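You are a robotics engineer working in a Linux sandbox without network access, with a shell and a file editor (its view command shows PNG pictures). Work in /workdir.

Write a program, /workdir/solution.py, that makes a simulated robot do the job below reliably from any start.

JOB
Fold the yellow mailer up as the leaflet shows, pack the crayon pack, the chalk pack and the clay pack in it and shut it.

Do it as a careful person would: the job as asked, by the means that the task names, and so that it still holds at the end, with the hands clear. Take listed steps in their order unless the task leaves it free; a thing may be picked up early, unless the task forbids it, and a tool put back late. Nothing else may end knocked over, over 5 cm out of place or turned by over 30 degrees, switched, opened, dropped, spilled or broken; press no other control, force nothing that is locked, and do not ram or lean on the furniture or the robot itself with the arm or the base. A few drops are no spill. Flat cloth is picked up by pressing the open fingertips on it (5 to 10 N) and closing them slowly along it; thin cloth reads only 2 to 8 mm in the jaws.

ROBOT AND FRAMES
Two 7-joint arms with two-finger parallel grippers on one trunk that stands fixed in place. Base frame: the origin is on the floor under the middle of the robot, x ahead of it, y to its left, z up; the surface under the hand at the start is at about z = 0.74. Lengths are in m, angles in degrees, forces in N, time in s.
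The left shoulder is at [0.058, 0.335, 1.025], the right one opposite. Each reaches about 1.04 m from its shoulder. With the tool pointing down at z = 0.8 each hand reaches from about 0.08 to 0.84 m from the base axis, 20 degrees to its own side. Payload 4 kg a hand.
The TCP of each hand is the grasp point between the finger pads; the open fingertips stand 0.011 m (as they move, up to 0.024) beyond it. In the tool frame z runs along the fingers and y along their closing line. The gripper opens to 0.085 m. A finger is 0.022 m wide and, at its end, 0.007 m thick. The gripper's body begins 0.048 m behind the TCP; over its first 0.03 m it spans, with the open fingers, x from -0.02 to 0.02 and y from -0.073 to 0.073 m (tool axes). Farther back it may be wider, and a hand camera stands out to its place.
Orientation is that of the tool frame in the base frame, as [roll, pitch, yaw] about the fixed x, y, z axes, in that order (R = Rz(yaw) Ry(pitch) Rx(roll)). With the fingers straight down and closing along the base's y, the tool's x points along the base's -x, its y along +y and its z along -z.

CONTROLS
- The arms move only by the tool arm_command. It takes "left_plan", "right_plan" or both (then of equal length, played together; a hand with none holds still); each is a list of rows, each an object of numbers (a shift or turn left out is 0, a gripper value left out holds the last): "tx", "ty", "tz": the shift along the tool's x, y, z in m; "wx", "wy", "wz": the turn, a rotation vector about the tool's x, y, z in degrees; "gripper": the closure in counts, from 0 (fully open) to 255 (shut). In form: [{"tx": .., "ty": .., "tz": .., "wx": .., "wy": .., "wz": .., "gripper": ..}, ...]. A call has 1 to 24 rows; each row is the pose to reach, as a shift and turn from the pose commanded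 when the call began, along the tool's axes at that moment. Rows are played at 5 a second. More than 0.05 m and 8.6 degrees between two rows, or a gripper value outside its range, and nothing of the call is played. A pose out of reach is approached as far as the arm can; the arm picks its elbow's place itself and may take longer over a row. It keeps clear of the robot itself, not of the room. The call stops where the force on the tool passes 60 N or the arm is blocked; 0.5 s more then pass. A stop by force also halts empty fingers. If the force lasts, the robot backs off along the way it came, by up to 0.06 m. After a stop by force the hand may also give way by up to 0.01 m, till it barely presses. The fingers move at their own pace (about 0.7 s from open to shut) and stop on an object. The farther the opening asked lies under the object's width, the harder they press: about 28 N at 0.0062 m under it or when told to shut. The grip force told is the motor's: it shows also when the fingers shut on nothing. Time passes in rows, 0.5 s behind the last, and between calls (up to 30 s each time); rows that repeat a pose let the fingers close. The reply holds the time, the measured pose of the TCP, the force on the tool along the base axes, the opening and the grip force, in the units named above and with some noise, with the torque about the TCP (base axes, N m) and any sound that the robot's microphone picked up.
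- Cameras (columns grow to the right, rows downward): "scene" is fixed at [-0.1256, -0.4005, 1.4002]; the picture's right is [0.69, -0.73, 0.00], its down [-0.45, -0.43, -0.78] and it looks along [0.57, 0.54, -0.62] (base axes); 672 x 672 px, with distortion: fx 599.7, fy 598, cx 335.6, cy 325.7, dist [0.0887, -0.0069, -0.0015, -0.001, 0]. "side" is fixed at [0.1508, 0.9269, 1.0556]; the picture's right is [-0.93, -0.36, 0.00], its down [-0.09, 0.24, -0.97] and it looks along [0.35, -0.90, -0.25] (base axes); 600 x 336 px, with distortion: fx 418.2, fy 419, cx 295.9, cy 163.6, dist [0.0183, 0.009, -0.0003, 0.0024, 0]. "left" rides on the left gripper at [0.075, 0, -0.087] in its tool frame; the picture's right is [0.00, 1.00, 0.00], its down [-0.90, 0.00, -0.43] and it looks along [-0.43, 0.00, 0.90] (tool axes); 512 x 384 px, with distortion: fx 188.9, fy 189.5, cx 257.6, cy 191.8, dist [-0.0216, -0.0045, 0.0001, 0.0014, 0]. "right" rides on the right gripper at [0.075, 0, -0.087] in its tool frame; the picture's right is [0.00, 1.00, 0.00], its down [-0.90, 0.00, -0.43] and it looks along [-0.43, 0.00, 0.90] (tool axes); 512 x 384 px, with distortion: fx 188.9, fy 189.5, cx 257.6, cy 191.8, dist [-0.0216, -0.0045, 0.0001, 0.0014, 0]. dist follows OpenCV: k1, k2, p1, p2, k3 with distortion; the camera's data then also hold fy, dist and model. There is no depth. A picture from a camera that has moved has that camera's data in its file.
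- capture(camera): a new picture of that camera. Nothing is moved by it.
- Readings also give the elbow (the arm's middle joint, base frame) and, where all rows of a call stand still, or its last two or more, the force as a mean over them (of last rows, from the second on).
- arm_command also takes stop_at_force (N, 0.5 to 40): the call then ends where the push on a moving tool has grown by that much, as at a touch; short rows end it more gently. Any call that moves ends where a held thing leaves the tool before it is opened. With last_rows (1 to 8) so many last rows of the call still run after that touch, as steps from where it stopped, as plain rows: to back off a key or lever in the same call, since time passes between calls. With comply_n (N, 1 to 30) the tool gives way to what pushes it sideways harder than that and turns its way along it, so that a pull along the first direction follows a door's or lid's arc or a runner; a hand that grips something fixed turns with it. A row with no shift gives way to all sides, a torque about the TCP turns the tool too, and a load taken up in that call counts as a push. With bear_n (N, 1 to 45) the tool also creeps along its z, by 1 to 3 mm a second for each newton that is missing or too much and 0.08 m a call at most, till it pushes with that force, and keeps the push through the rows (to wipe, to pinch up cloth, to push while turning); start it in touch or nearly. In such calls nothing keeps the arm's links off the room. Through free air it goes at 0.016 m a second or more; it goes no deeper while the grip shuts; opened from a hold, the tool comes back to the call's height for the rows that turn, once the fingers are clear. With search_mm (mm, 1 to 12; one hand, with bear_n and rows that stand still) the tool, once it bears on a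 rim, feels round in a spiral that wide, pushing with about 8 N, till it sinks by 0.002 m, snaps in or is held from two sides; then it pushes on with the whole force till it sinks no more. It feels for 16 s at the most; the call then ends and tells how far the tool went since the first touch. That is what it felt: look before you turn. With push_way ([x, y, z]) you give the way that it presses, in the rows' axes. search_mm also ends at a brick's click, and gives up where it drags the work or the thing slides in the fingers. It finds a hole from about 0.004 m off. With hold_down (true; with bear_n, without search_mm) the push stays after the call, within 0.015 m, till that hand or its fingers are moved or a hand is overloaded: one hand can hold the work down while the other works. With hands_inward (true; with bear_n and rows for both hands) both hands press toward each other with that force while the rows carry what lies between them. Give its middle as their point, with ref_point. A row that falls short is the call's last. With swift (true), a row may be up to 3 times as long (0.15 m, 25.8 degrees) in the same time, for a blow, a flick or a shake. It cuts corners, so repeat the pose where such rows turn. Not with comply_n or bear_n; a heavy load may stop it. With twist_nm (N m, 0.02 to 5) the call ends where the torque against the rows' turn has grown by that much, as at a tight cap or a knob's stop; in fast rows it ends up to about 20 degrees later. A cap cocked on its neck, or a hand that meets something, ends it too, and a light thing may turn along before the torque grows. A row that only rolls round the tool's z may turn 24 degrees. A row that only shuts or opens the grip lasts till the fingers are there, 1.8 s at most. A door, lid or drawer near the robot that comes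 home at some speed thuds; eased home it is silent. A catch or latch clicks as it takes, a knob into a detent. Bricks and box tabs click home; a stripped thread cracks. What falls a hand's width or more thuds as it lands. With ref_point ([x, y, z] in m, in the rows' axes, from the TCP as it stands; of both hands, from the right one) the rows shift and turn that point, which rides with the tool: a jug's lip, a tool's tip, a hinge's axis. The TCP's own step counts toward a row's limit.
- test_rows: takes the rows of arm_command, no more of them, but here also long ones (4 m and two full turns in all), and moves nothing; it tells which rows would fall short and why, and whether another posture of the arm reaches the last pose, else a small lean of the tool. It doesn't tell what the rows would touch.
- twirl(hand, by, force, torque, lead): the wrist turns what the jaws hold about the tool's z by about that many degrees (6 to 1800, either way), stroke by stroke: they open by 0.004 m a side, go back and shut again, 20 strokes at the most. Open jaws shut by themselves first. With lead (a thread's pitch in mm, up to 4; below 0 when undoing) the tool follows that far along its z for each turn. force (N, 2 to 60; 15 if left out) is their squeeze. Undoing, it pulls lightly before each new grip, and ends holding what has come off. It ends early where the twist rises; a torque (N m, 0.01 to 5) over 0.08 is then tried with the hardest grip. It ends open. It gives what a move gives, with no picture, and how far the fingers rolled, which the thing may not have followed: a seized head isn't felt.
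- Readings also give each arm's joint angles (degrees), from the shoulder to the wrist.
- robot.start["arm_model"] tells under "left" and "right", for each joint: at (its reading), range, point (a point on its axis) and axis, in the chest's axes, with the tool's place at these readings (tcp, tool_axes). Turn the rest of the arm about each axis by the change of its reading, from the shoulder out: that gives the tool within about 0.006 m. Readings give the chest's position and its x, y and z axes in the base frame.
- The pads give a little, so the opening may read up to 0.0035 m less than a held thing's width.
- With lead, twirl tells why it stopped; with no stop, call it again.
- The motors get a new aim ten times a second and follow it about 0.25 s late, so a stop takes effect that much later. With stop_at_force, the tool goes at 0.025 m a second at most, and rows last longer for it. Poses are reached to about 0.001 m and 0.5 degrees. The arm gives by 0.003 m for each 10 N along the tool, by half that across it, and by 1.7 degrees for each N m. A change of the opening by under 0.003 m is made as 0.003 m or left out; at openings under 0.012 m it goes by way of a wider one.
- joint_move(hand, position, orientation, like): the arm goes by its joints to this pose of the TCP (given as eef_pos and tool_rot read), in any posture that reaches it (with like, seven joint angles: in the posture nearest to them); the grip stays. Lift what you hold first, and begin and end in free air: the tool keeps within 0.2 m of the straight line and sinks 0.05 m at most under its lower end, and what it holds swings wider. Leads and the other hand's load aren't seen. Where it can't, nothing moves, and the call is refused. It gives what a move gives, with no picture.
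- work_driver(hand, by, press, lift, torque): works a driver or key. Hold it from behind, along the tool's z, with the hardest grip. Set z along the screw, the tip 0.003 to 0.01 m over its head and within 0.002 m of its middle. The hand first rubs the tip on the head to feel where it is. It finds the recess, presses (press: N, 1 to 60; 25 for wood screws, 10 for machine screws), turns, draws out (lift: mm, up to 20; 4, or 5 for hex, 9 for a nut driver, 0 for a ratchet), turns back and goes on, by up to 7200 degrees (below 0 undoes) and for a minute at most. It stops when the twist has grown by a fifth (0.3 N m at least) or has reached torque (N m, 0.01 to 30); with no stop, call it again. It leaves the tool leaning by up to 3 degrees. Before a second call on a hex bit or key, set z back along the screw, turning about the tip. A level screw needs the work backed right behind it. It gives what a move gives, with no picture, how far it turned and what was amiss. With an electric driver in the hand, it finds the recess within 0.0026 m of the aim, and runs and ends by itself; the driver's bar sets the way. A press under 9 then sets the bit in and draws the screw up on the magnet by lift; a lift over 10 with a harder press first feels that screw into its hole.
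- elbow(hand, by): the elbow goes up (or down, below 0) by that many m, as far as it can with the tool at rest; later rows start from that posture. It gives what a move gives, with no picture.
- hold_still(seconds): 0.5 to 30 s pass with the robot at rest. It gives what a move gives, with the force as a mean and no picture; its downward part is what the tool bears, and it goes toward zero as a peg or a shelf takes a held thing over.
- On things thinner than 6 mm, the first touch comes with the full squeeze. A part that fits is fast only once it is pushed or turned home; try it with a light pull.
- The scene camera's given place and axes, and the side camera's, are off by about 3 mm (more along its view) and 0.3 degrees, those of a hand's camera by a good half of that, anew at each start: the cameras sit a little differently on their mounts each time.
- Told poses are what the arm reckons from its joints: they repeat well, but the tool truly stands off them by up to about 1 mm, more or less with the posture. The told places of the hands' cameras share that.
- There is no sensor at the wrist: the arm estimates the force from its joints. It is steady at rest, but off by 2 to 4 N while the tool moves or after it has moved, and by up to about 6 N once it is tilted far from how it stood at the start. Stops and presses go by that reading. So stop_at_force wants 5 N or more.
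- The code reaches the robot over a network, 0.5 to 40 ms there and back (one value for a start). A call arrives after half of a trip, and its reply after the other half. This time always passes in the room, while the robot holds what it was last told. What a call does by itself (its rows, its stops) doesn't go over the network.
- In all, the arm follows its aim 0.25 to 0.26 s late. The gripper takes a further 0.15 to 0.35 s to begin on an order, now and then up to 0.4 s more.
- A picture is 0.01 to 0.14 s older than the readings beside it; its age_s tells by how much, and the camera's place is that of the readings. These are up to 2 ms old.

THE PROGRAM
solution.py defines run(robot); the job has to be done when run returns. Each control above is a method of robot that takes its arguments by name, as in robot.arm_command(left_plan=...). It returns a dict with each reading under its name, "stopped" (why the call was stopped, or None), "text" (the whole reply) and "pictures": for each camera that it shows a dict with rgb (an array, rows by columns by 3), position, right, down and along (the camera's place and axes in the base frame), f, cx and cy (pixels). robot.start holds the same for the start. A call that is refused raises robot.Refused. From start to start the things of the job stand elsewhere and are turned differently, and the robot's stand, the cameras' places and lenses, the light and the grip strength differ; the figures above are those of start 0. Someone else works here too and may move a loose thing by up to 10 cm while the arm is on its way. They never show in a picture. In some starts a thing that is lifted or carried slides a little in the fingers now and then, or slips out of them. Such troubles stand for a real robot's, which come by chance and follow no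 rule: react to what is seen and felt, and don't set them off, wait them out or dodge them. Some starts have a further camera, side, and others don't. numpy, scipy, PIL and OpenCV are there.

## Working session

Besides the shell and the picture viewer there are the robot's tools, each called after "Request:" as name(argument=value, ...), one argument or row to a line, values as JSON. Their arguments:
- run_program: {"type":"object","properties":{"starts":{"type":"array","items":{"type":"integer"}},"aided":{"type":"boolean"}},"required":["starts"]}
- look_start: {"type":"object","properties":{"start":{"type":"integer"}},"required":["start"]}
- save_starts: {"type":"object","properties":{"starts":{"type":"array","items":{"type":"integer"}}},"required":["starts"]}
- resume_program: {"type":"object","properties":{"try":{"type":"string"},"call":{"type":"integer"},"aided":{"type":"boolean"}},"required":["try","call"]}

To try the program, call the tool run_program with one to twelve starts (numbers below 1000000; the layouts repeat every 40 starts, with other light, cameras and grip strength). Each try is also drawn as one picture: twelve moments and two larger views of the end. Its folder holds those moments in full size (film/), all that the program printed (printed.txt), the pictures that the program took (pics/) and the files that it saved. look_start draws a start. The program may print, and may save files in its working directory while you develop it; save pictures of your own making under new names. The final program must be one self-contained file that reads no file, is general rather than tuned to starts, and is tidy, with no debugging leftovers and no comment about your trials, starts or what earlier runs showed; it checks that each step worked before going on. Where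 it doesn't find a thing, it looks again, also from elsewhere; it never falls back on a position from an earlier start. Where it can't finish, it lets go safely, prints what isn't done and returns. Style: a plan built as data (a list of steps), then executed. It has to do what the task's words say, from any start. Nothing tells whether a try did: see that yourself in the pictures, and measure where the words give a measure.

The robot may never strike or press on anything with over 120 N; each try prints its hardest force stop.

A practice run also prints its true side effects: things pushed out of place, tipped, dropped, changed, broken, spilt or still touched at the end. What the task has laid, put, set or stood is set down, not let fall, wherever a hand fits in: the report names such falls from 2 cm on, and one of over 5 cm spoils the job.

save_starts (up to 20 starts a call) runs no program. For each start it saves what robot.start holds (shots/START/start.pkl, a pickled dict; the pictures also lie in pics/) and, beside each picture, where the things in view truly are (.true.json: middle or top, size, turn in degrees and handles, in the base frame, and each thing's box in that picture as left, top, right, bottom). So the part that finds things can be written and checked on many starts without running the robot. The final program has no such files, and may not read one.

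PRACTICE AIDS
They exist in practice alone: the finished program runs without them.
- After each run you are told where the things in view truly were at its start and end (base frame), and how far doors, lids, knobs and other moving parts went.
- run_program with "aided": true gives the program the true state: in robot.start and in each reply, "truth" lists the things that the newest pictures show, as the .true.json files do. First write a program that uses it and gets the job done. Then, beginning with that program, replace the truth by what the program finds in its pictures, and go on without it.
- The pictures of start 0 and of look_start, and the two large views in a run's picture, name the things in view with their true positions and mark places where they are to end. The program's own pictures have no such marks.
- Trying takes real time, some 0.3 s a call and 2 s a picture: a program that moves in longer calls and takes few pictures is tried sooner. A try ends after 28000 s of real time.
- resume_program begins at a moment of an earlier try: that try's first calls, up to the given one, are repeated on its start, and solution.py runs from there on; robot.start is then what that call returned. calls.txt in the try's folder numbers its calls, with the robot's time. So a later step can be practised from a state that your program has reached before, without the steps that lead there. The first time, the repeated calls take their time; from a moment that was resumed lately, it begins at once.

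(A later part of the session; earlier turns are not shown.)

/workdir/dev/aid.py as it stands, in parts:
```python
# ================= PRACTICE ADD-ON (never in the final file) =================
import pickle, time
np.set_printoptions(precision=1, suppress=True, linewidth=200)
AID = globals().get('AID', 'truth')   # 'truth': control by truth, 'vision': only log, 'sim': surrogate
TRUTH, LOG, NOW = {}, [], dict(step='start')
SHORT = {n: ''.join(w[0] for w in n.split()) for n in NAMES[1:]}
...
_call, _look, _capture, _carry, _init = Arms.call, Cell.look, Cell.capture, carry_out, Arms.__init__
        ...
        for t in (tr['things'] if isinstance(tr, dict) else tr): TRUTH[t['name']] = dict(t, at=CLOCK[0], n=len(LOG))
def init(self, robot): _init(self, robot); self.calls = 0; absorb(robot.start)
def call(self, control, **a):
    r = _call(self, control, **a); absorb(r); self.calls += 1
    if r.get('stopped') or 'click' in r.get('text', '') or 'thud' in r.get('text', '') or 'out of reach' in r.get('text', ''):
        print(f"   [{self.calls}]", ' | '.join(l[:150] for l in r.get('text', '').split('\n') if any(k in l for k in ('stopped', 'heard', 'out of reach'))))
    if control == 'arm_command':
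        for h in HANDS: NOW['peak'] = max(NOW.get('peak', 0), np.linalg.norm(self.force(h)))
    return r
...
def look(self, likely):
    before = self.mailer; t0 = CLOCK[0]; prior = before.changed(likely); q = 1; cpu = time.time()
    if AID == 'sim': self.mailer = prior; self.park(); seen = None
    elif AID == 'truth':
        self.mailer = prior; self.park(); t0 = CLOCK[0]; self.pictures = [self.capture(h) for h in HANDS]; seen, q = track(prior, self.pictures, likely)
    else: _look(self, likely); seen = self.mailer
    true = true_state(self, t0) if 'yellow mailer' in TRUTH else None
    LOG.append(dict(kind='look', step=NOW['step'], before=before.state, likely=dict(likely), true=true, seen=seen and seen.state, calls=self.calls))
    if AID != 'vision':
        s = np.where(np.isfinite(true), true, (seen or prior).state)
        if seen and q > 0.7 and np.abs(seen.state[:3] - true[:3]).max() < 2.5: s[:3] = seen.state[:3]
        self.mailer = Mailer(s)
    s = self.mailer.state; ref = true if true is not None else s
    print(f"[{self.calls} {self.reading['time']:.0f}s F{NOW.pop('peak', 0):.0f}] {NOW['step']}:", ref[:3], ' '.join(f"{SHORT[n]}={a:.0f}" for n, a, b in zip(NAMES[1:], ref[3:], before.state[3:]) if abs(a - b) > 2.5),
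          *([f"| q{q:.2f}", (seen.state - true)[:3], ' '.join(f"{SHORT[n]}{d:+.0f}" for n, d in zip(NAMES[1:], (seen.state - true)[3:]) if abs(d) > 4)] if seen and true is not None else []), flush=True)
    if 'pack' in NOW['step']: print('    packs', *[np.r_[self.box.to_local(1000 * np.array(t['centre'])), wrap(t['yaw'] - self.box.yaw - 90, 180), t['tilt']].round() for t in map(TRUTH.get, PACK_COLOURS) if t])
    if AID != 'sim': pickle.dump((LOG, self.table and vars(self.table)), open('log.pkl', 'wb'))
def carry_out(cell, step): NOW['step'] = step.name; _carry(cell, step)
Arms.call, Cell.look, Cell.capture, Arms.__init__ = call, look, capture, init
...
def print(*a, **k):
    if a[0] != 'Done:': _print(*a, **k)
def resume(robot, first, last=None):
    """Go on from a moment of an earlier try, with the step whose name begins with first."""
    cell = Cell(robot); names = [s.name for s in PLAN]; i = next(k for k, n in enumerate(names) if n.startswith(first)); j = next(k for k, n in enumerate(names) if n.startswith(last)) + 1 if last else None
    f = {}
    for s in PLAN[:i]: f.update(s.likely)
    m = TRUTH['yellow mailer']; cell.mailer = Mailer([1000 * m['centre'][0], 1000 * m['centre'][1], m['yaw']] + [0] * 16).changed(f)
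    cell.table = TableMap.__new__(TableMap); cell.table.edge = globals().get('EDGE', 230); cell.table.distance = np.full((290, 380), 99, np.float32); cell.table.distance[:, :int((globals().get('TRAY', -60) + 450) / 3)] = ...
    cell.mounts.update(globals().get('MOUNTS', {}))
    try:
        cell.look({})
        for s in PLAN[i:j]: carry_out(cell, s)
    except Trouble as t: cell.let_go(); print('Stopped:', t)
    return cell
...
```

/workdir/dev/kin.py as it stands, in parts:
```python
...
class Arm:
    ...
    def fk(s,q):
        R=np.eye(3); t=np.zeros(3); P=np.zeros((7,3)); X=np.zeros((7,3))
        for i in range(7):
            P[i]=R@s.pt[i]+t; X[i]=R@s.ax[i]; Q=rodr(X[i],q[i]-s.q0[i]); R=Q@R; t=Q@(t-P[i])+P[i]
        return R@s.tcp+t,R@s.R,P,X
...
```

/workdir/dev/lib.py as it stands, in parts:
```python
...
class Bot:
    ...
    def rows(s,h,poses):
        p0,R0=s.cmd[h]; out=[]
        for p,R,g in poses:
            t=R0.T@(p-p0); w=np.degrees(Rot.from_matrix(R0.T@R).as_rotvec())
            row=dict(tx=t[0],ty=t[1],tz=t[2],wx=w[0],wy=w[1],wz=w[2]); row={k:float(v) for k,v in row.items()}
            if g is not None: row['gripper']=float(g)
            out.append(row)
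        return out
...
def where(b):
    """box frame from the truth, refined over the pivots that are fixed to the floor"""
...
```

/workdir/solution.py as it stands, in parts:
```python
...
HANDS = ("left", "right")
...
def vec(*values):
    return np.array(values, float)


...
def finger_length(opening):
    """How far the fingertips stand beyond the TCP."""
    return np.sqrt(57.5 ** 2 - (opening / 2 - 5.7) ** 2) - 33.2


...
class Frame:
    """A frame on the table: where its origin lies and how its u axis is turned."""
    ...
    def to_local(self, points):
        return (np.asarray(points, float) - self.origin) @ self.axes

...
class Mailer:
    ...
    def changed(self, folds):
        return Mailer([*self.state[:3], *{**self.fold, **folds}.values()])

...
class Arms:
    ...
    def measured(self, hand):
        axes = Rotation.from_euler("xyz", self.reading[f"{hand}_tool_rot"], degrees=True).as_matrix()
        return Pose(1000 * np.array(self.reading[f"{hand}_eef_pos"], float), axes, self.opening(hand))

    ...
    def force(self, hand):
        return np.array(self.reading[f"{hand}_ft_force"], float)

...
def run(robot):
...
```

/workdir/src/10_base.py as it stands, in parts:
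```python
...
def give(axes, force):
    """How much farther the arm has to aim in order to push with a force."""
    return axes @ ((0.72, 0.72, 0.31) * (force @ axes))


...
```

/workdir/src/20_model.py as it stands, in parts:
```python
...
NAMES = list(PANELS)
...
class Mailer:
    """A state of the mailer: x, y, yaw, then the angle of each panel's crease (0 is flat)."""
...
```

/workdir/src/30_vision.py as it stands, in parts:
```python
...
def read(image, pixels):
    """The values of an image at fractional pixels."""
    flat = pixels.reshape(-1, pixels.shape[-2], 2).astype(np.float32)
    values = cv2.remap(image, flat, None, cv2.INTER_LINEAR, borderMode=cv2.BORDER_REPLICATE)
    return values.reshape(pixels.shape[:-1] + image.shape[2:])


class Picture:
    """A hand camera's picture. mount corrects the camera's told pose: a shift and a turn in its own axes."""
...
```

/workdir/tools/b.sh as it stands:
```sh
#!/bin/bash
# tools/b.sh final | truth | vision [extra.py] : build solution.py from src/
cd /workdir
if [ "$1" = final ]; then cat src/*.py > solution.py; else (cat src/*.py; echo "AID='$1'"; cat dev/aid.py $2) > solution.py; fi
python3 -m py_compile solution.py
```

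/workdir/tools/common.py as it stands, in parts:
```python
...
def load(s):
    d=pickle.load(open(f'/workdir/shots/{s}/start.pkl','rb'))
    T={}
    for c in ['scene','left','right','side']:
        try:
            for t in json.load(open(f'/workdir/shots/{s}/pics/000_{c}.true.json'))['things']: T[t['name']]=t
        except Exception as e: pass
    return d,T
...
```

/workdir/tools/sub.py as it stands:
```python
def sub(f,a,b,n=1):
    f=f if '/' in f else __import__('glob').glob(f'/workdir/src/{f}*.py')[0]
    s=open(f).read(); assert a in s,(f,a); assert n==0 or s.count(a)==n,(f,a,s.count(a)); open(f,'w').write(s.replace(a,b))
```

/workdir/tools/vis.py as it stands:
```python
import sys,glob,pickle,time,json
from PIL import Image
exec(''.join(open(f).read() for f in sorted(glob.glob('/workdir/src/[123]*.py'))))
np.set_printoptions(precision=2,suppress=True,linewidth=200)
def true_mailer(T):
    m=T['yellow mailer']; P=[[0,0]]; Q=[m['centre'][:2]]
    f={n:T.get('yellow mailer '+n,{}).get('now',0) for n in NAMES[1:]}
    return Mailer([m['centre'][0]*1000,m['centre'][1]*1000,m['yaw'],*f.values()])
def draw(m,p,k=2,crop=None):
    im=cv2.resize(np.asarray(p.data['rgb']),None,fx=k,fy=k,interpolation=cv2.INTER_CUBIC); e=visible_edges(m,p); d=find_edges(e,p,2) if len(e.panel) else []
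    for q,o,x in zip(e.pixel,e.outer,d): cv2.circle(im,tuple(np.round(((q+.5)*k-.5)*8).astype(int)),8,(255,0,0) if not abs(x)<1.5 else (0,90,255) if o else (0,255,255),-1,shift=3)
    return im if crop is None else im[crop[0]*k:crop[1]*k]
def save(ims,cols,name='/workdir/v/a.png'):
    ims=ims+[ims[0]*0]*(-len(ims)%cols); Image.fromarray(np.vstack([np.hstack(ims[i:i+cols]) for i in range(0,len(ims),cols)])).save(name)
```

View /workdir/runs/059_start5/film.png

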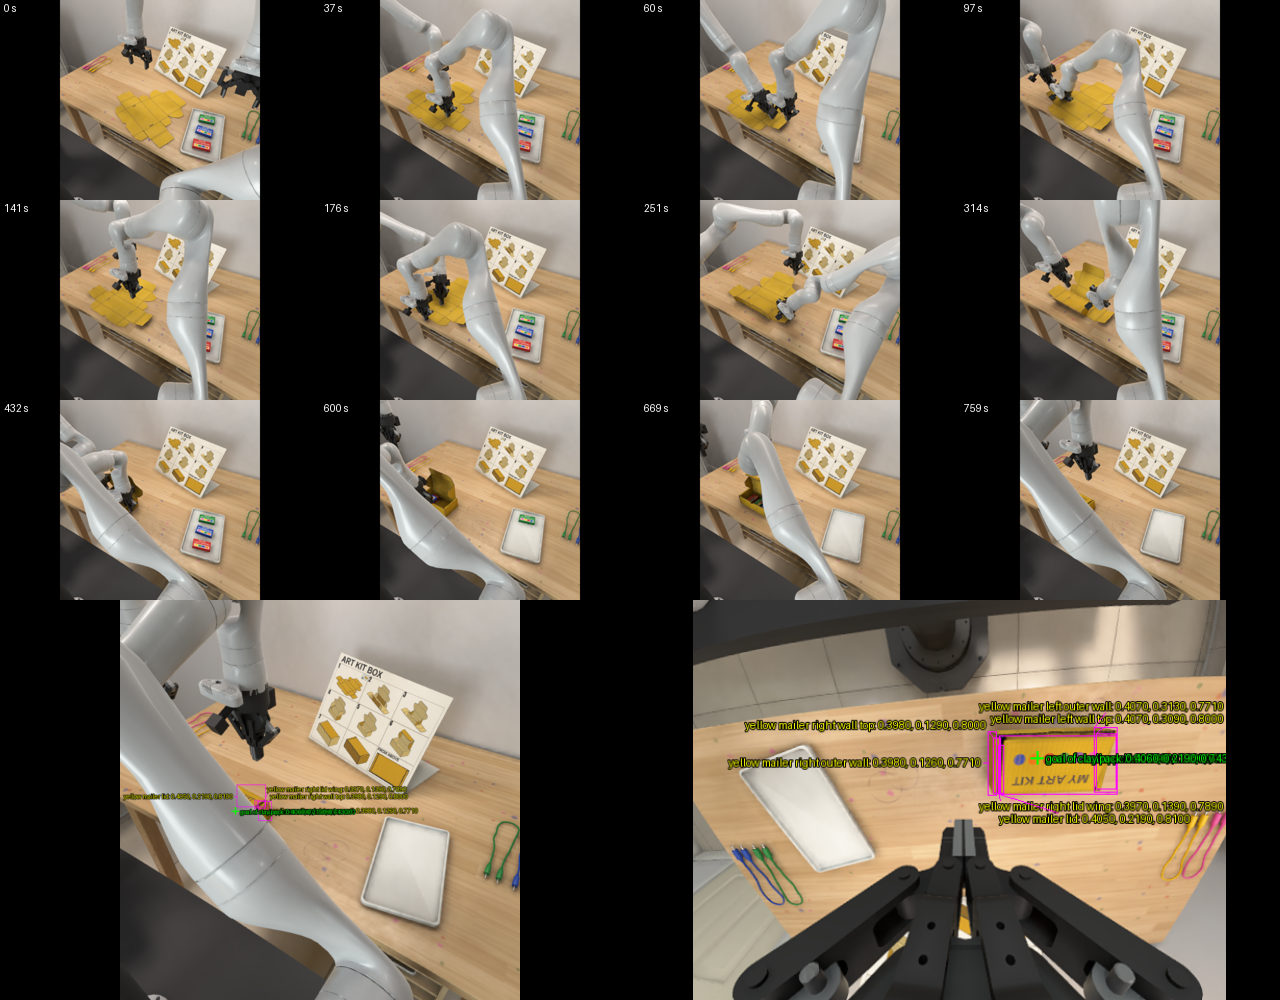

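```bash
cd /workdir; cat >> tools/vis.py <<'E'
SHORT={n:''.join(w[0] for w in n.split()) for n in NAMES[1:]}; SHORT.update({'lid':'lid','tuck flap':'tuck'})
def loadlog(run):
    L,table=pickle.load(open(glob.glob(f'/workdir/runs/{run}*/log.pkl')[0],'rb')); looks=[]; pics=[]
    for e in L:
        if e['kind']=='pic': pics.append(e)
        else: e['pics']=pics; pics=[]; looks.append(e)
    return looks,table
def pic(e): return Picture(e['hand'],{**e['data'],'rgb':cv2.imdecode(e['data']['rgb'],1)},e['mount'])
def show(s,ref=None,tol=2.5): return ' '.join(f'{SHORT[n]}={a:.0f}' for k,(n,a) in enumerate(zip(NAMES[1:],s[3:])) if np.isfinite(a) and (ref is None or not abs(a-ref[3+k])<tol))
E
python3 - <<'E'
exec(open('tools/vis.py').read())
L,t=loadlog('059')
for i,e in enumerate(L):
    print(i,e['step'][:26],'| seen',show(e['seen'],e['before']),'| unknown',' '.join(SHORT[n] for n,a in zip(NAMES[1:],e['true'][3:]) if np.isnan(a)))
ims=[]
for i in (-3,-1):
    for p in L[i]['pics'][-2:]: ims.append(draw(Mailer(L[i]['seen']),pic(p),3)[150:600,330*(p['hand']=='left')+100*(p['hand']=='left')-300*0:][:,:0+700] if 0 else draw(Mailer(L[i]['seen']),pic(p),3)[150:600,(250 if p['hand']=='left' else 650):][:,:640])
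save(ims,2)
E
sed -n '47,57p;425,434p' runs/059_start5/calls.txt | tr '\n' ';'
```

```text
0 start | seen  | unknown fw lid tuck rfe llw
1 lay the blank straight | seen  | unknown fw bw lid tuck rfe
2 crease the right inner wal | seen riw=15 | unknown fw bw lid tuck rfe
3 crease the left inner wall | seen  | unknown fw lid tuck rfe lfe
4 crease the left inner wall | seen liw=18 | unknown fw lid tuck rfe lfe
5 crease the tuck flap | seen tuck=14 | unknown fw lid tuck rfe lfe
6 bring the front wall onto  | seen  | unknown fw bw lid tuck lfe
7 crease the front wall | seen  | unknown fw bw lid tuck lfe
8 crease the front wall | seen fw=5 | unknown fw bw lid tuck lfe
9 crease the front wall | seen fw=26 lfe=1 | unknown fw bw lid tuck lfe
10 fold the front wall up | seen fw=73 rfe=-9 lfe=-9 | unknown fw bw lid tuck rlw
11 fold the back wall up | seen bw=75 tuck=19 rbe=-4 lbe=-3 | unknown fw bw row rwt low
12 fold the right front ear i | seen fw=57 rfe=92 | unknown fw bw row rwt low
13 fold the right back ear in | seen bw=57 rbe=92 | unknown fw bw row rwt low
14 fold the left front ear in | seen lfe=92 | unknown fw bw row rwt low
15 fold the left back ear in | seen lbe=93 | unknown fw bw row rwt low
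16 push the walls upright | seen fw=75 bw=75 | unknown fw bw row low lwt
17 roll the right side over | seen fw=72 bw=71 rbe=82 row=47 rwt=45 | unknown fw bw low lwt liw
18 lock the right side | seen fw=81 bw=87 row=88 rwt=96 riw=96 | unknown fw bw low lwt liw
19 roll the left side over | seen lfe=87 low=42 lwt=54 liw=26 | unknown fw bw rbe lbe low
20 lock the left side | seen low=87 lwt=97 liw=87 | unknown fw bw rbe riw lbe
21 fold the right wing in | seen rlw=93 | unknown fw bw rbe riw lbe
22 fold the left wing in | seen llw=92 low=87 | unknown fw bw rbe lbe
23 pack the crayon pack | seen low=87 | unknown fw bw rbe riw lbe
24 pack the chalk pack | seen  | unknown fw bw rbe riw lbe
25 pack the clay pack | seen low=87 | unknown fw bw rbe riw lbe
26 fold the tuck flap | seen tuck=57 | unknown fw bw rbe lfe lbe
27 shut the lid | seen fw=78 lid=75 tuck=91 row=87 | unknown fw bw tuck rbe lbe
28 shut the lid | seen fw=82 lid=102 tuck=87 low=87 | unknown fw bw tuck rbe lbe
29 shut the lid | seen tuck=94 low=87 | unknown fw bw tuck lfe lbe
47 67.5 s arm_command;48 68.4 s arm_command;49 70.3 s arm_command;50 71.6 s arm_command;51 72.6 s arm_command;52 73.9 s arm_command;53 75.0 s arm_command;54 78.4 s arm_command;55 80.5 s arm_command;56 80.5 s capture;57 80.6 s capture;425 647.7 s arm_command;426 649.8 s arm_command;427 651.9 s arm_command;428 657.0 s arm_command;429 659.1 s arm_command;430 660.2 s arm_command;431 662.2 s arm_command;432 663.5 s arm_command;433 663.5 s capture;434 663.6 s capture;
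```

View /workdir/v/a.png

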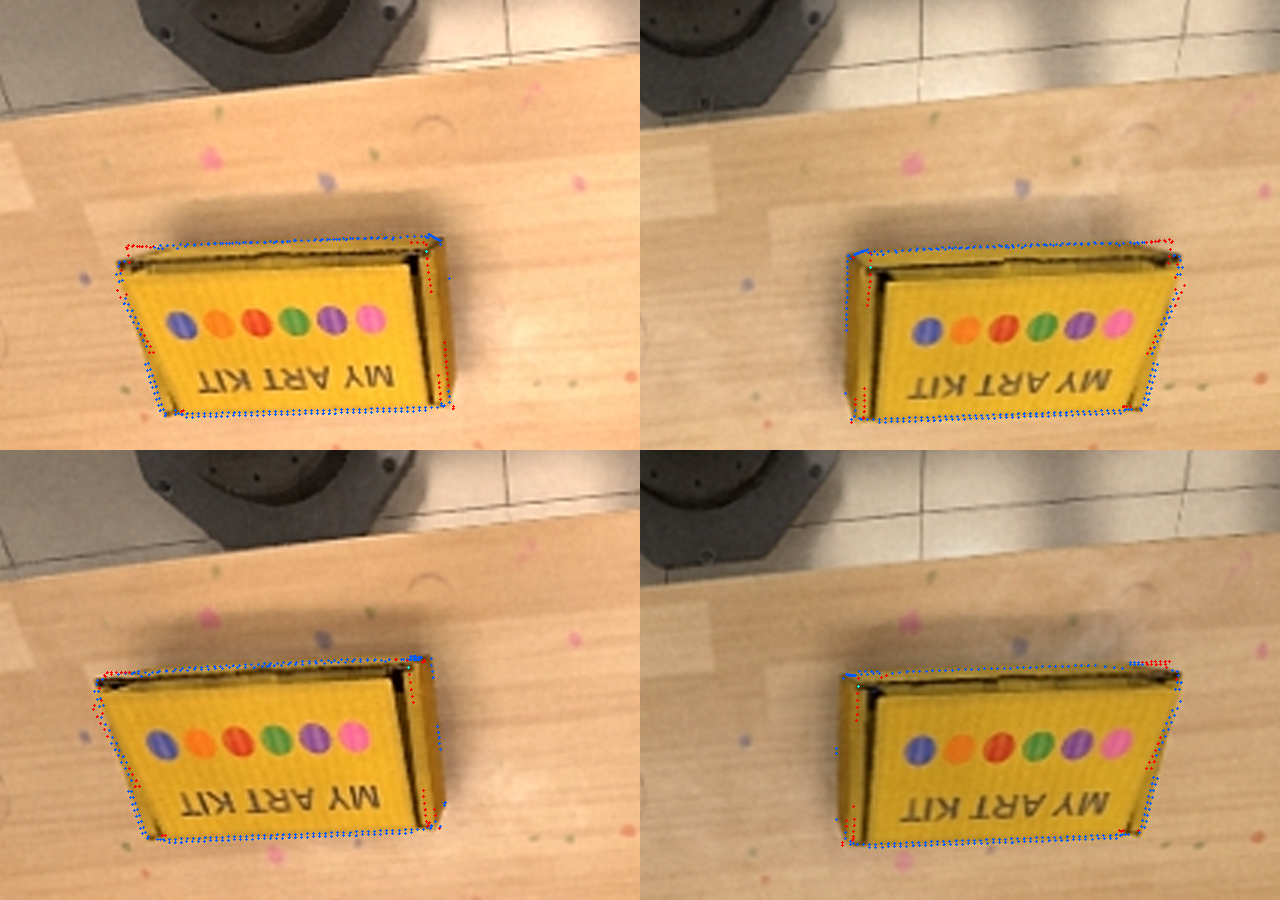

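```bash
cd /workdir; python3 - <<'E'
exec(open('tools/sub.py').read())
f='dev/aid.py'
sub(f,"    if control == 'arm_command':\n","""    if control != 'capture':
        TRACE.append(dict(n=self.calls, step=NOW['step'], who=[f.name for f in traceback.extract_stack()[-7:-1]], time=r.get('time'), text=r.get('text'), box=getattr(self, 'mailer', None) and self.mailer.state, hands=[h for h in HANDS if h + '_plan' in a], rows={h: a[h + '_plan'][-1] for h in HANDS if h + '_plan' in a},
            aim={h: tuple(self.aim[h]) for h in HANDS}, pose={h: tuple(self.measured(h)) for h in HANDS}, force={h: self.force(h) for h in HANDS}, q={h: self.reading[h + '_joint angles'] for h in HANDS}, elbow={h: self.reading[h + '_elbow'] for h in HANDS}, grip={h: self.reading[h + '_gripper_force'] for h in HANDS} if AID != 'sim' else 0)) if AID != 'sim' else 0
    if control == 'arm_command':
""")
sub(f,"import pickle, time","import pickle, time, traceback, zlib, base64")
sub(f,"TRUTH, LOG, NOW = {}, [], dict(step='start')","TRUTH, LOG, TRACE, NOW = {}, [], [], dict(step='start')")
sub(f,"self.calls = 0;","self.calls = globals().get('FIRST_CALL', 0);")
sub(f,"if AID != 'sim': pickle.dump((LOG, self.table and vars(self.table)), open('log.pkl', 'wb'))","if AID != 'sim': pickle.dump((LOG, self.table and vars(self.table)), open('log.pkl', 'wb')); dump()")
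sub(f,"def carry_out(cell, step): NOW['step'] = step.name; _carry(cell, step)","""def dump(): pickle.dump(TRACE, open('trace.pkl', 'wb'))
def carry_out(cell, step):
    NOW['step'] = step.name
    try: _carry(cell, step)
    finally: AID != 'sim' and dump()""")
sub(f,"ref = true if true is not None else s","ref = s if true is None else np.where(np.isfinite(true), true, s)")
sub(f,"""    cell.mounts.update(globals().get('MOUNTS', {}))
""","""    if 'SAVED' in globals():
        state, mounts, cell.table.edge, distance = pickle.loads(zlib.decompress(base64.b64decode(SAVED)))
        cell.mailer, cell.table.distance = Mailer(state), np.array(distance, np.float32); cell.mounts.update({h: np.array(m) for h, m in mounts.items()})
""")
sub(f,"""    m = TRUTH['yellow mailer']; cell.mailer = Mailer([1000 * m['centre'][0], 1000 * m['centre'][1], m['yaw']] + [0] * 16).changed(f)
""","""    if 'SAVED' not in globals(): m = TRUTH['yellow mailer']; cell.mailer = Mailer([1000 * m['centre'][0], 1000 * m['centre'][1], m['yaw']] + [0] * 16).changed(f)
""")
E
cat > tools/r.py <<'E'
"""tools/r.py RUN CALL MODE 'first' ['last'] [extra.py] : build a solution.py that resumes after the look that ended at CALL"""
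import sys,os,zlib,base64
exec(open('/workdir/tools/vis.py').read())
L,t=loadlog(sys.argv[1]); n=int(sys.argv[2]); e=next(e for e in L if e['calls']==n)
s=np.where(np.isfinite(e['true']),e['true'],e['seen']) if e['true'] is not None else e['seen']
m={p['hand']:list(map(float,p['mount'])) for p in e['pics']}
blob=base64.b64encode(zlib.compress(pickle.dumps((list(map(float,s)),m,float(t['edge']),np.clip(t['distance'],-120,120).astype(int).tolist())),9)).decode()
a=sys.argv[4:]; extra=open(a.pop()).read() if a[-1].endswith('.py') else ''
open('/workdir/v/resume.py','w').write(f"FIRST_CALL={n}\nSAVED='{blob}'\ndef run(robot): resume(robot,{','.join(map(repr,a))})\n"+extra)
os.system(f'/workdir/tools/b.sh {sys.argv[3]} v/resume.py')
E
cat > tools/t.py <<'E'
"""tools/t.py RUN first last [q] : per call: tip (box frame), aim - tip, force"""
exec(open('/workdir/tools/vis.py').read())
T=pickle.load(open(glob.glob(f'/workdir/runs/{sys.argv[1]}*/trace.pkl')[0],'rb')); np.set_printoptions(precision=0,suppress=True)
f=lambda a,p=0:' '.join(f'{x:.{p}f}' for x in a)
for e in T:
    if int(sys.argv[2])<=e['n']<=int(sys.argv[3]):
        B=Frame(*e['box'][:3]); out=[]
        for h in e['hands']:
            p,R,o=e['pose'][h]; r=e['rows'][h]; a=e['aim'][h][0]+e['aim'][h][1]@vec(r['tx'],r['ty'],r['tz'])*1000
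            out.append(f"{h[0]} tip {f(B.to_local(p+finger_length(o)*R[:,2]),1)} off {f((a-p)@B.axes)} F {f(e['force'][h]@B.axes)}"+(f" o {o:.1f}/{e['grip'][h]:.0f}" if o>1 else '')+(f" q {f(e['q'][h])} el {f(np.array(e['elbow'][h])*1000)}" if len(sys.argv)>4 else ''))
        print(e['n'],[w for w in e['who'] if w not in('call','play','move','move_both')][-1][:9],' | '.join(out))
E
python3 tools/r.py 059 46 truth 'crease the left' 'crease the front'
```

```text
(no output)
```

Request:
resume_program(
  try="059_start5",
  call=46,
  aided=true,
)

```text
start 5: the program ran to its end; ended at 174 s after 88 calls; force stops 0; side effects: none; picture: runs/060_start5/film.png
truly, at the start (base frame, m): yellow mailer middle [0.426, 0.06, 0.741], turned -112.0 degrees; crayon pack middle [0.413, -0.281, 0.753], turned -74.0 degrees; yellow mailer inside top [0.43, 0.058, 0.743], turned -112.0 degrees; chalk pack middle [0.492, -0.264, 0.753], turned -83.0 degrees; clay pack middle [0.57, -0.247, 0.753], turned -75.0 degrees; yellow mailer left back ear middle [0.539, 0.134, 0.741], turned to 0.0 degrees (shut 90.0, open 0.0); yellow mailer left outer wall middle [0.472, 0.174, 0.741], turned to -0.0 degrees (shut 90.0, open 0.0); yellow mailer left wall top middle [0.484, 0.204, 0.741], turned to -0.0 degrees (shut 90.0, open 0.0); yellow mailer left lid wing middle [0.609, 0.098, 0.741], turned to 0.0 degrees (shut 90.0, open 0.0); yellow mailer left inner wall middle [0.496, 0.234, 0.741], turned to -0.0 degrees (shut 90.0, open 0.0); yellow mailer back wall middle [0.499, 0.03, 0.741], turned to -0.0 degrees (shut 90.0, open 0.0); yellow mailer lid middle [0.57, 0.002, 0.741], turned to -0.0 degrees (shut 90.0, open 0.0); yellow mailer left front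 ear middle [0.396, 0.192, 0.741], turned to -0.0 degrees (shut 90.0, open 0.0); yellow mailer front wall middle [0.353, 0.089, 0.741], turned to 0.0 degrees (shut 90.0, open 0.0); yellow mailer tuck flap middle [0.638, -0.025, 0.741], turned to -0.0 degrees (shut 90.0, open 0.0); yellow mailer right back ear middle [0.456, -0.072, 0.741], turned to 0.0 degrees (shut 90.0, open 0.0)
truly, at the end (base frame, m): yellow mailer middle [0.421, 0.216, 0.742], turned -95.0 degrees; crayon pack middle [0.413, -0.281, 0.753], turned -74.0 degrees; yellow mailer inside top [0.425, 0.216, 0.743], turned -95.0 degrees; chalk pack middle [0.492, -0.264, 0.753], turned -83.0 degrees; clay pack middle [0.57, -0.247, 0.753], turned -75.0 degrees; yellow mailer right inner wall middle [0.405, 0.031, 0.751], turned to 18.5 degrees (shut 90.0, open 0.0); yellow mailer left inner wall middle [0.437, 0.402, 0.75], turned to 17.0 degrees (shut 90.0, open 0.0); yellow mailer left back ear middle [0.507, 0.321, 0.742], turned to 0.1 degrees (shut 90.0, open 0.0); yellow mailer right back ear middle [0.488, 0.099, 0.742], turned to 0.1 degrees (shut 90.0, open 0.0); yellow mailer left wall top middle [0.434, 0.372, 0.742], turned to 0.4 degrees (shut 90.0, open 0.0); yellow mailer right wall top middle [0.408, 0.061, 0.742], turned to 0.8 degrees (shut 90.0, open 0.0); yellow mailer left outer wall middle [0.432, 0.339, 0.742], turned to 0.1 degrees (shut 90.0, open 0.0); yellow mailer right outer wall middle [0.411, 0.094, 0.742], turned to 0.1 degrees (shut 90.0, open 0.0); yellow mailer left lid wing middle [0.585, 0.306, 0.742], turned to 0.1 degrees (shut 90.0, open 0.0); yellow mailer right lid wing middle [0.567, 0.1, 0.742], turned to 0.4 degrees (shut 90.0, open 0.0); yellow mailer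 left front ear middle [0.355, 0.334, 0.751], turned to 0.0 degrees (shut 90.0, open 0.0)
truly, parts that move: yellow mailer left back ear turns from 90 (shut) to 0 (open) degrees: 0 at the start, 0 to 0.1 on the way, 0.1 at the end; yellow mailer left outer wall turns from 90 (shut) to 0 (open) degrees: -0 at the start, -0.1 to 0.2 on the way, 0.1 at the end; yellow mailer left wall top turns from 90 (shut) to 0 (open) degrees: -0 at the start, -0 to 11.8 on the way, 0.4 at the end; yellow mailer left lid wing turns from 90 (shut) to 0 (open) degrees: 0 at the start, 0 to 0.1 on the way, 0.1 at the end; yellow mailer left inner wall turns from 90 (shut) to 0 (open) degrees: -0 at the start, -0.2 to 41.7 on the way, 17 at the end; yellow mailer back wall turns from 90 (shut) to 0 (open) degrees: -0 at the start, -0 to -0 on the way, 0 at the end; yellow mailer lid turns from 90 (shut) to 0 (open) degrees: -0 at the start, -0.1 to -0 on the way, -0 at the end; yellow mailer left front ear turns from 90 (shut) to 0 (open) degrees: -0 at the start, -0 to -0 on the way, 0 at the end
[49 65s F1] start: [393.3 217.  -96. ]  | q0.98 [-0.3 -0.1  0.2] 
[69 88s F24] crease the left inner wall: [394.1 216.  -96. ] liw=17 | q0.98 [-0.7 -0.1  0.4] 
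[89 116s F42] crease the tuck flap: [392.8 212.8 -95. ] tuck=15 | q0.97 [-0.6 -0.1  0. ] 
[97 126s F10] bring the front wall onto the table: [416.  214.3 -95. ]  | q0.97 [-0.2  0.4 -0.3] 
[114 148s F45] crease the front wall: [418.7 215.  -95. ]  | q0.97 [-0.6  0.2 -0. ] 
[134 174s F44] crease the front wall: [421. 216. -95.] fw=17 | q0.97 [-0.7  0.5  0.1]
```

```bash
cd /workdir; python3 tools/t.py 060 50 66; python3 tools/t.py 060 52 54 q;  echo; python3 tools/t.py 060 70 86; echo; python3 tools/t.py 060 98 131
```

```text
50 lift_edge l tip -231.0 -0.8 59.9 off -1 1 0 F 1 1 0 | r tip -133.2 1.0 62.5 off 1 -1 1 F -2 1 -0
51 lift_edge l tip -231.0 0.1 9.2 off -1 -0 1 F 0 -0 1
52 hold r tip -132.7 1.4 10.2 off 1 -1 1 F -2 0 0
53 hold r tip -131.8 1.1 3.3 off 5 -1 -10 F -2 -0 10
54 hold r tip -131.7 1.1 3.0 off 9 -1 -19 F -2 -1 18
55 lift_edge l tip -224.8 0.1 -0.2 off 1 -0 -2 F -3 0 5
56 lift_edge l tip -222.6 0.0 -0.2 off 10 0 -3 F -18 1 6 | r tip -131.1 1.1 2.9 off 4 -1 -18 F 7 -3 22
57 lift_edge l tip -222.6 0.0 -0.1 off 10 0 -3 F -18 2 6
58 lift_edge l tip -222.1 -0.0 4.6 off 8 0 -2 F -16 1 -0
59 lift_edge l tip -221.6 0.0 10.0 off 8 0 -1 F -15 3 3
60 lift_edge l tip -220.0 0.2 16.8 off 8 -0 -2 F -14 1 3
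61 lift_edge l tip -215.7 -0.1 28.0 off 8 0 -3 F -15 1 6
62 lift_edge l tip -208.6 0.0 38.5 off 7 0 -4 F -14 -1 9
63 lift_edge l tip -202.5 0.1 44.8 off 5 -0 -5 F -10 -2 10
64 lift_edge l tip -203.5 -0.2 45.5 off 1 0 -1 F -3 0 2 | r tip -131.0 1.3 3.1 off 8 -1 -19 F -1 -1 20
65 lift_edge l tip -237.5 -0.4 70.7 off -0 0 -1 F 1 -0 -1
66 lift_edge r tip -132.5 1.4 63.4 off 0 -1 0 F 0 -0 -0
52 hold r tip -132.7 1.4 10.2 off 1 -1 1 F -2 0 0 q 41 66 -36 68 36 28 95 el 353 -84 1201
53 hold r tip -131.8 1.1 3.3 off 5 -1 -10 F -2 -0 10 q 41 66 -35 70 37 25 94 el 354 -85 1200
54 hold r tip -131.7 1.1 3.0 off 9 -1 -19 F -2 -1 18 q 41 66 -35 70 37 24 94 el 354 -86 1201

70 lift_edge l tip -13.0 275.8 61.2 off 1 -0 -1 F 0 -1 0 | r tip 9.9 180.8 63.8 off 0 -1 0 F -0 2 -1
71 lift_edge l tip -11.7 275.4 9.8 off -0 0 0 F 0 -0 0
72 hold r tip 10.1 181.9 11.0 off -0 -2 1 F -0 1 1
73 hold r tip 11.0 180.7 4.3 off 8 -1 -19 F -6 -2 21
74 hold r tip 11.0 180.7 4.4 off 10 -3 -30 F -3 -2 36
75 lift_edge l tip -11.2 267.9 -0.2 off -1 -0 -2 F 2 1 3
76 lift_edge l tip -11.9 266.1 0.3 off 0 -15 -9 F 0 27 4 | r tip 11.3 180.2 4.5 off 10 5 -30 F 0 -13 39
77 lift_edge l tip -11.9 266.1 0.3 off 0 -15 -9 F 0 27 4
78 lift_edge l tip -12.6 265.5 2.3 off 1 -13 -6 F 0 25 0
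79 lift_edge l tip -12.4 265.0 6.5 off 1 -13 -6 F 2 24 1
80 lift_edge l tip -12.6 264.3 11.6 off 1 -13 -6 F 1 24 0
81 lift_edge l tip -12.5 262.4 17.8 off 1 -12 -8 F 1 23 2
82 lift_edge l tip -12.3 257.3 28.8 off 0 -11 -10 F 1 19 6
83 lift_edge l tip -12.1 250.7 37.5 off 0 -11 -12 F -1 18 11
84 lift_edge l tip -11.6 251.1 37.8 off -0 -0 -0 F -1 -1 0 | r tip 11.2 180.0 4.6 off 10 -2 -30 F -4 -4 36
85 lift_edge l tip -11.8 281.4 69.8 off -0 0 0 F 0 1 0
86 lift_edge r tip 10.2 181.3 63.9 off -0 -1 0 F 1 4 -0

98 lift_edge l tip 20.4 1.8 67.6 off -0 0 -0 F 2 1 1 | r tip 23.3 -125.3 58.9 off 1 -1 1 F -1 0 0
99 lift_edge r tip 23.2 -125.0 9.5 off 1 -1 1 F -2 2 0
100 hold l tip 20.1 1.2 15.5 off -0 1 -0 F -1 1 3
101 hold l tip 19.2 2.6 7.3 off -5 6 -18 F 3 -13 43
102 hold l tip 19.3 2.6 7.2 off -4 -1 -19 F 3 -3 42
103 lift_edge r tip 22.8 -119.7 -0.4 off 1 1 -2 F 1 -2 3
104 lift_edge l tip 19.3 2.7 7.4 off -5 -8 -17 F 6 8 37 | r tip 22.9 -118.3 -0.2 off 1 18 -3 F 3 -21 8
105 lift_edge r tip 22.9 -118.3 -0.2 off 1 18 -3 F 3 -21 8
106 lift_edge r tip 22.8 -117.9 -0.1 off 1 19 2 F -1 -22 -0
107 lift_edge r tip 22.7 -117.7 4.1 off 1 20 3 F 0 -22 -0
108 lift_edge r tip 23.5 -93.8 11.5 off 1 -2 1 F -1 2 1
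109 lift_edge l tip 17.7 5.2 7.1 off -2 -3 -19 F 1 1 41 | r tip 22.9 -93.7 11.0 off 1 -0 1 F -1 1 3
110 lift_edge r tip 23.4 -131.2 69.5 off 1 -1 1 F -0 -0 -0
111 lift_edge l tip 19.8 2.1 67.9 off 0 -0 -0 F 0 1 0
112 hover l tip -150.2 68.6 260.0 off -0 1 0 F 0 0 -0 | r tip 149.1 71.7 259.5 off 1 -1 1 F -0 -2 1
115 lift_edge l tip 19.8 2.6 68.1 off 0 -1 -0 F 0 0 2 | r tip 22.4 -124.6 60.5 off 2 -2 -0 F -1 -0 -1
116 lift_edge r tip 23.4 -125.2 9.8 off 1 -1 0 F -2 2 1
117 hold l tip 19.8 1.6 15.0 off 0 0 0 F 0 2 1
118 hold l tip 18.9 2.6 7.5 off -4 6 -18 F 2 -13 42
119 hold l tip 19.0 2.5 7.2 off -5 -1 -19 F 5 -2 41
120 lift_edge r tip 23.8 -118.3 -0.5 off 0 -0 -1 F -1 -1 1
121 lift_edge l tip 16.6 3.7 7.2 off -3 -10 -17 F 5 11 34 | r tip 22.1 -115.4 -0.3 off 2 16 -3 F 2 -20 7
122 lift_edge r tip 22.1 -115.2 -0.3 off 2 16 -3 F 3 -20 7
123 lift_edge r tip 22.1 -115.2 -0.0 off 2 18 2 F -0 -22 -0
124 lift_edge r tip 22.1 -114.7 5.2 off 2 20 2 F 1 -24 -0
125 lift_edge r tip 22.2 -113.7 10.6 off 2 20 2 F -3 -24 2
126 lift_edge r tip 22.3 -112.7 15.4 off 2 21 2 F 0 -25 3
127 lift_edge r tip 21.9 -106.3 29.7 off 2 19 -3 F 2 -24 7
128 lift_edge r tip 21.7 -98.6 39.7 off 2 16 -7 F 2 -21 14
129 lift_edge l tip 16.6 4.4 7.1 off -2 -3 -19 F 1 -1 40 | r tip 21.3 -99.5 38.6 off 0 1 1 F -1 -1 -2
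130 lift_edge r tip 23.2 -130.9 69.4 off 1 -2 1 F -1 0 0
131 lift_edge l tip 20.0 2.1 68.0 off -0 -0 -0 F 0 2 0
```

```bash
cd /workdir; cat dev/kin.py | cut -c1-220 | head -22; cat > v/fitk.py <<'E'
exec(open('/workdir/tools/vis.py').read())
S=pickle.load(open('shots/5/start.pkl','rb')); M=S['arm_model']; print({k:(v if k!='joints' else v[:2]) for k,v in M['left'].items()} if isinstance(M['left'],dict) else M['left'][:2]); print([k for k in S if 'chest' in k], list(M))
E
python3 v/fitk.py
```

```text
def rodr(a,t):
    x,y,z=a; c,s=np.cos(t),np.sin(t); C=1-c
    return np.array([[c+x*x*C,x*y*C-z*s,x*z*C+y*s],[y*x*C+z*s,c+y*y*C,y*z*C-x*s],[z*x*C-y*s,z*y*C+x*s,c+z*z*C]])
def logR(R):
    w=np.array([R[2,1]-R[1,2],R[0,2]-R[2,0],R[1,0]-R[0,1]])/2; s=np.linalg.norm(w); c=(np.trace(R)-1)/2
    if s<1e-6: return w if c>0 else Rot.from_matrix(R).as_rotvec()
    return w/s*np.arctan2(s,c)
class Arm:
    def __init__(s,start,h):
        m=start['arm_model'][h]; C=A(start['chest axes'],float).T; c=A(start['chest position'],float)
        s.q0=np.radians(m['at']); s.lo,s.hi=np.radians(m['range']).T
        s.pt=A(m['point'])@C.T+c; s.ax=A([unit(a) for a in m['axis']])@C.T
        s.tcp=C@A(m['tcp'])+c; s.R=C@A(m['tool_axes']).T
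    def fk(s,q):
        R=np.eye(3); t=np.zeros(3); P=np.zeros((7,3)); X=np.zeros((7,3))
        for i in range(7):
            P[i]=R@s.pt[i]+t; X[i]=R@s.ax[i]; Q=rodr(X[i],q[i]-s.q0[i]); R=Q@R; t=Q@(t-P[i])+P[i]
        return R@s.tcp+t,R@s.R,P,X
    def ik(s,p,R,q,it=30,push=0.0):
        q=q.copy()
        for k in range(it):
            pp,RR,P,X=s.fk(q); e=np.r_[p-pp,0.3*logR(R@RR.T)]
{'at': [5.26, 32.97, -29.87, 78.0, 16.42, 73.32, 144.15], 'range': [[-175.0, 175.0], [-126.0, 126.0], [-175.0, 175.0], [2.0, 145.0], [-175.0, 175.0], [-117.0, 117.0], [-175.0, 175.0]], 'point': [[0.06, 0.33, -0.1284], [0.0605, 0.3354, 0.0], [0.1751, 0.3312, 0.1765], [0.2859, 0.3154, 0.3547], [0.4446, 0.1933, 0.2966], [0.5268, 0.1338, 0.2662], [0.5267, 0.1336, 0.0987]], 'axis': [[0.0, 0.0, -1.0], [0.0917, 0.9958, 0.0], [0.5419, -0.0499, 0.839], [0.4955, 0.8252, -0.271], [0.7766, -0.5607, -0.2872], [0.5853, 0.8108, -0.0002], [-0.0002, -0.0001, -1.0]], 'slides': [False, False, False, False, False, False, False], 'tcp': [0.5266, 0.1336, -0.0433], 'tool_axes': [[-1.0, -0.0005, 0.0002], [-0.0005, 1.0, -0.0001], [-0.0002, -0.0001, -1.0]]}
['chest position', 'chest axes'] ['left', 'right']
```

```bash
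cd /workdir; cat > v/fitk.py <<'E'
exec(open('/workdir/tools/vis.py').read())
A=np.array; Rot=Rotation; exec(open('dev/kin.py').read())
S=pickle.load(open('shots/5/start.pkl','rb')); arms={h:Arm(S,h) for h in HANDS}
T=pickle.load(open('runs/060_start5/trace.pkl','rb')); rows=[];ys=[];Fs=[]
for e in T:
    for h in e['hands']:
        F=e['force'][h]
        if np.linalg.norm(F)<12: continue
        p,R,o=e['pose'][h]; r=e['rows'][h]; R0=e['aim'][h][1]; a=e['aim'][h][0]+R0@vec(r['tx'],r['ty'],r['tz'])*1000; Ra=R0@Rot.from_rotvec([r['wx'],r['wy'],r['wz']],degrees=True).as_matrix()
        tip=p+24*R[:,2]; d=tip-(a+24*Ra[:,2]); w=Rot.from_matrix(R@Ra.T).as_rotvec()
        pp,RR,P,X=arms[h].fk(np.radians(e['q'][h])); J=np.cross(X,pp+0.024*RR[:,2]-P)
        tau=J@F; rows.append(np.vstack([J.T*tau*1000,X.T*tau*300])); ys.append(np.r_[d,w*300]); Fs.append((e['n'],h[0],F,R))
X=np.vstack(rows); y=np.concatenate(ys)
from scipy.optimize import nnls
c=nnls(X,y)[0]; print('K',1/np.maximum(c,1e-9),'rms',np.std((X@c-y).reshape(-1,6),0), 'raw',np.sqrt((y.reshape(-1,6)**2).mean(0)))
old=np.array([give(R,F)-yy[:3] for (n,h,F,R),yy in zip(Fs,ys)]); print('old rms',np.sqrt((old**2).mean(0)))
for (n,h,F,R),r,yy in list(zip(Fs,rows,ys))[::4]: print(n,h,F.round(),yy.round(1),(r@c).round(1))
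E
python3 v/fitk.py
```

```text
K [1.22e+03 7.21e+02 7.77e+02 1.05e+03 3.46e+02 4.31e+02 1.00e+09] rms [1.82 2.42 2.63 1.51 1.73 1.5 ] raw [12.    5.88 13.43  5.42  7.56  2.73]
old rms [4.62 2.61 5.69]
54 r [-1.  2. 18.] [ 2.4  9.4 19.8  9.7 -2.6 -2.1] [ 2.7 10.1 18.   8.7 -3.8  0.1]
58 l [ 2. 16. -0.] [ 0.9  8.9  1.7  6.7 -1.2  3.7] [ 0.4  8.9  1.2  4.7 -0.3  1.6]
62 l [ 1. 14.  9.] [ 0.7  7.   3.8  6.2 -1.1  3.2] [ 1.2  7.8  2.1  4.6 -1.1  1.2]
74 r [-2.  4. 36.] [ 3.9 10.6 30.8 10.1 -4.2 -1.3] [ 8.9 15.1 30.2 12.  -9.7 -1.3]
78 l [24. -3.  0.] [ 14.2  -0.8   6.4  -2.7 -11.8   1.8] [ 14.2   0.    8.4  -1.4 -11.    0.6]
82 l [19. -3.  6.] [ 12.1  -0.9  10.   -2.1 -10.8   1.8] [ 12.3  -1.1   9.3  -1.5 -10.1   0.4]
102 l [-3. -3. 42.] [ 0.3 -4.3 18.8 -6.5  2.1 -2.6] [-1.5 -8.3 12.7 -5.1  1.3 -0.1]
106 r [-22.   3.  -0.] [-19.5   3.   -2.3  -0.8   9.5   4.6] [-18.9   3.7  -1.4   0.5   8.6   2.9]
119 l [-3. -4. 41.] [ 0.8 -5.2 18.9 -6.8  1.1 -1.8] [-1.3 -8.9 12.6 -5.4  1.1  0. ]
123 r [-21.   2.  -0.] [-18.8   3.6  -2.1  -0.7  10.    2.8] [-18.8   3.3  -1.8   0.2   8.6   2.9]
127 r [-24.  -0.   7.] [-19.    3.8   2.8  -0.8   9.5   2.3] [-19.8   4.7   1.5   1.2   8.8   3.4]
```

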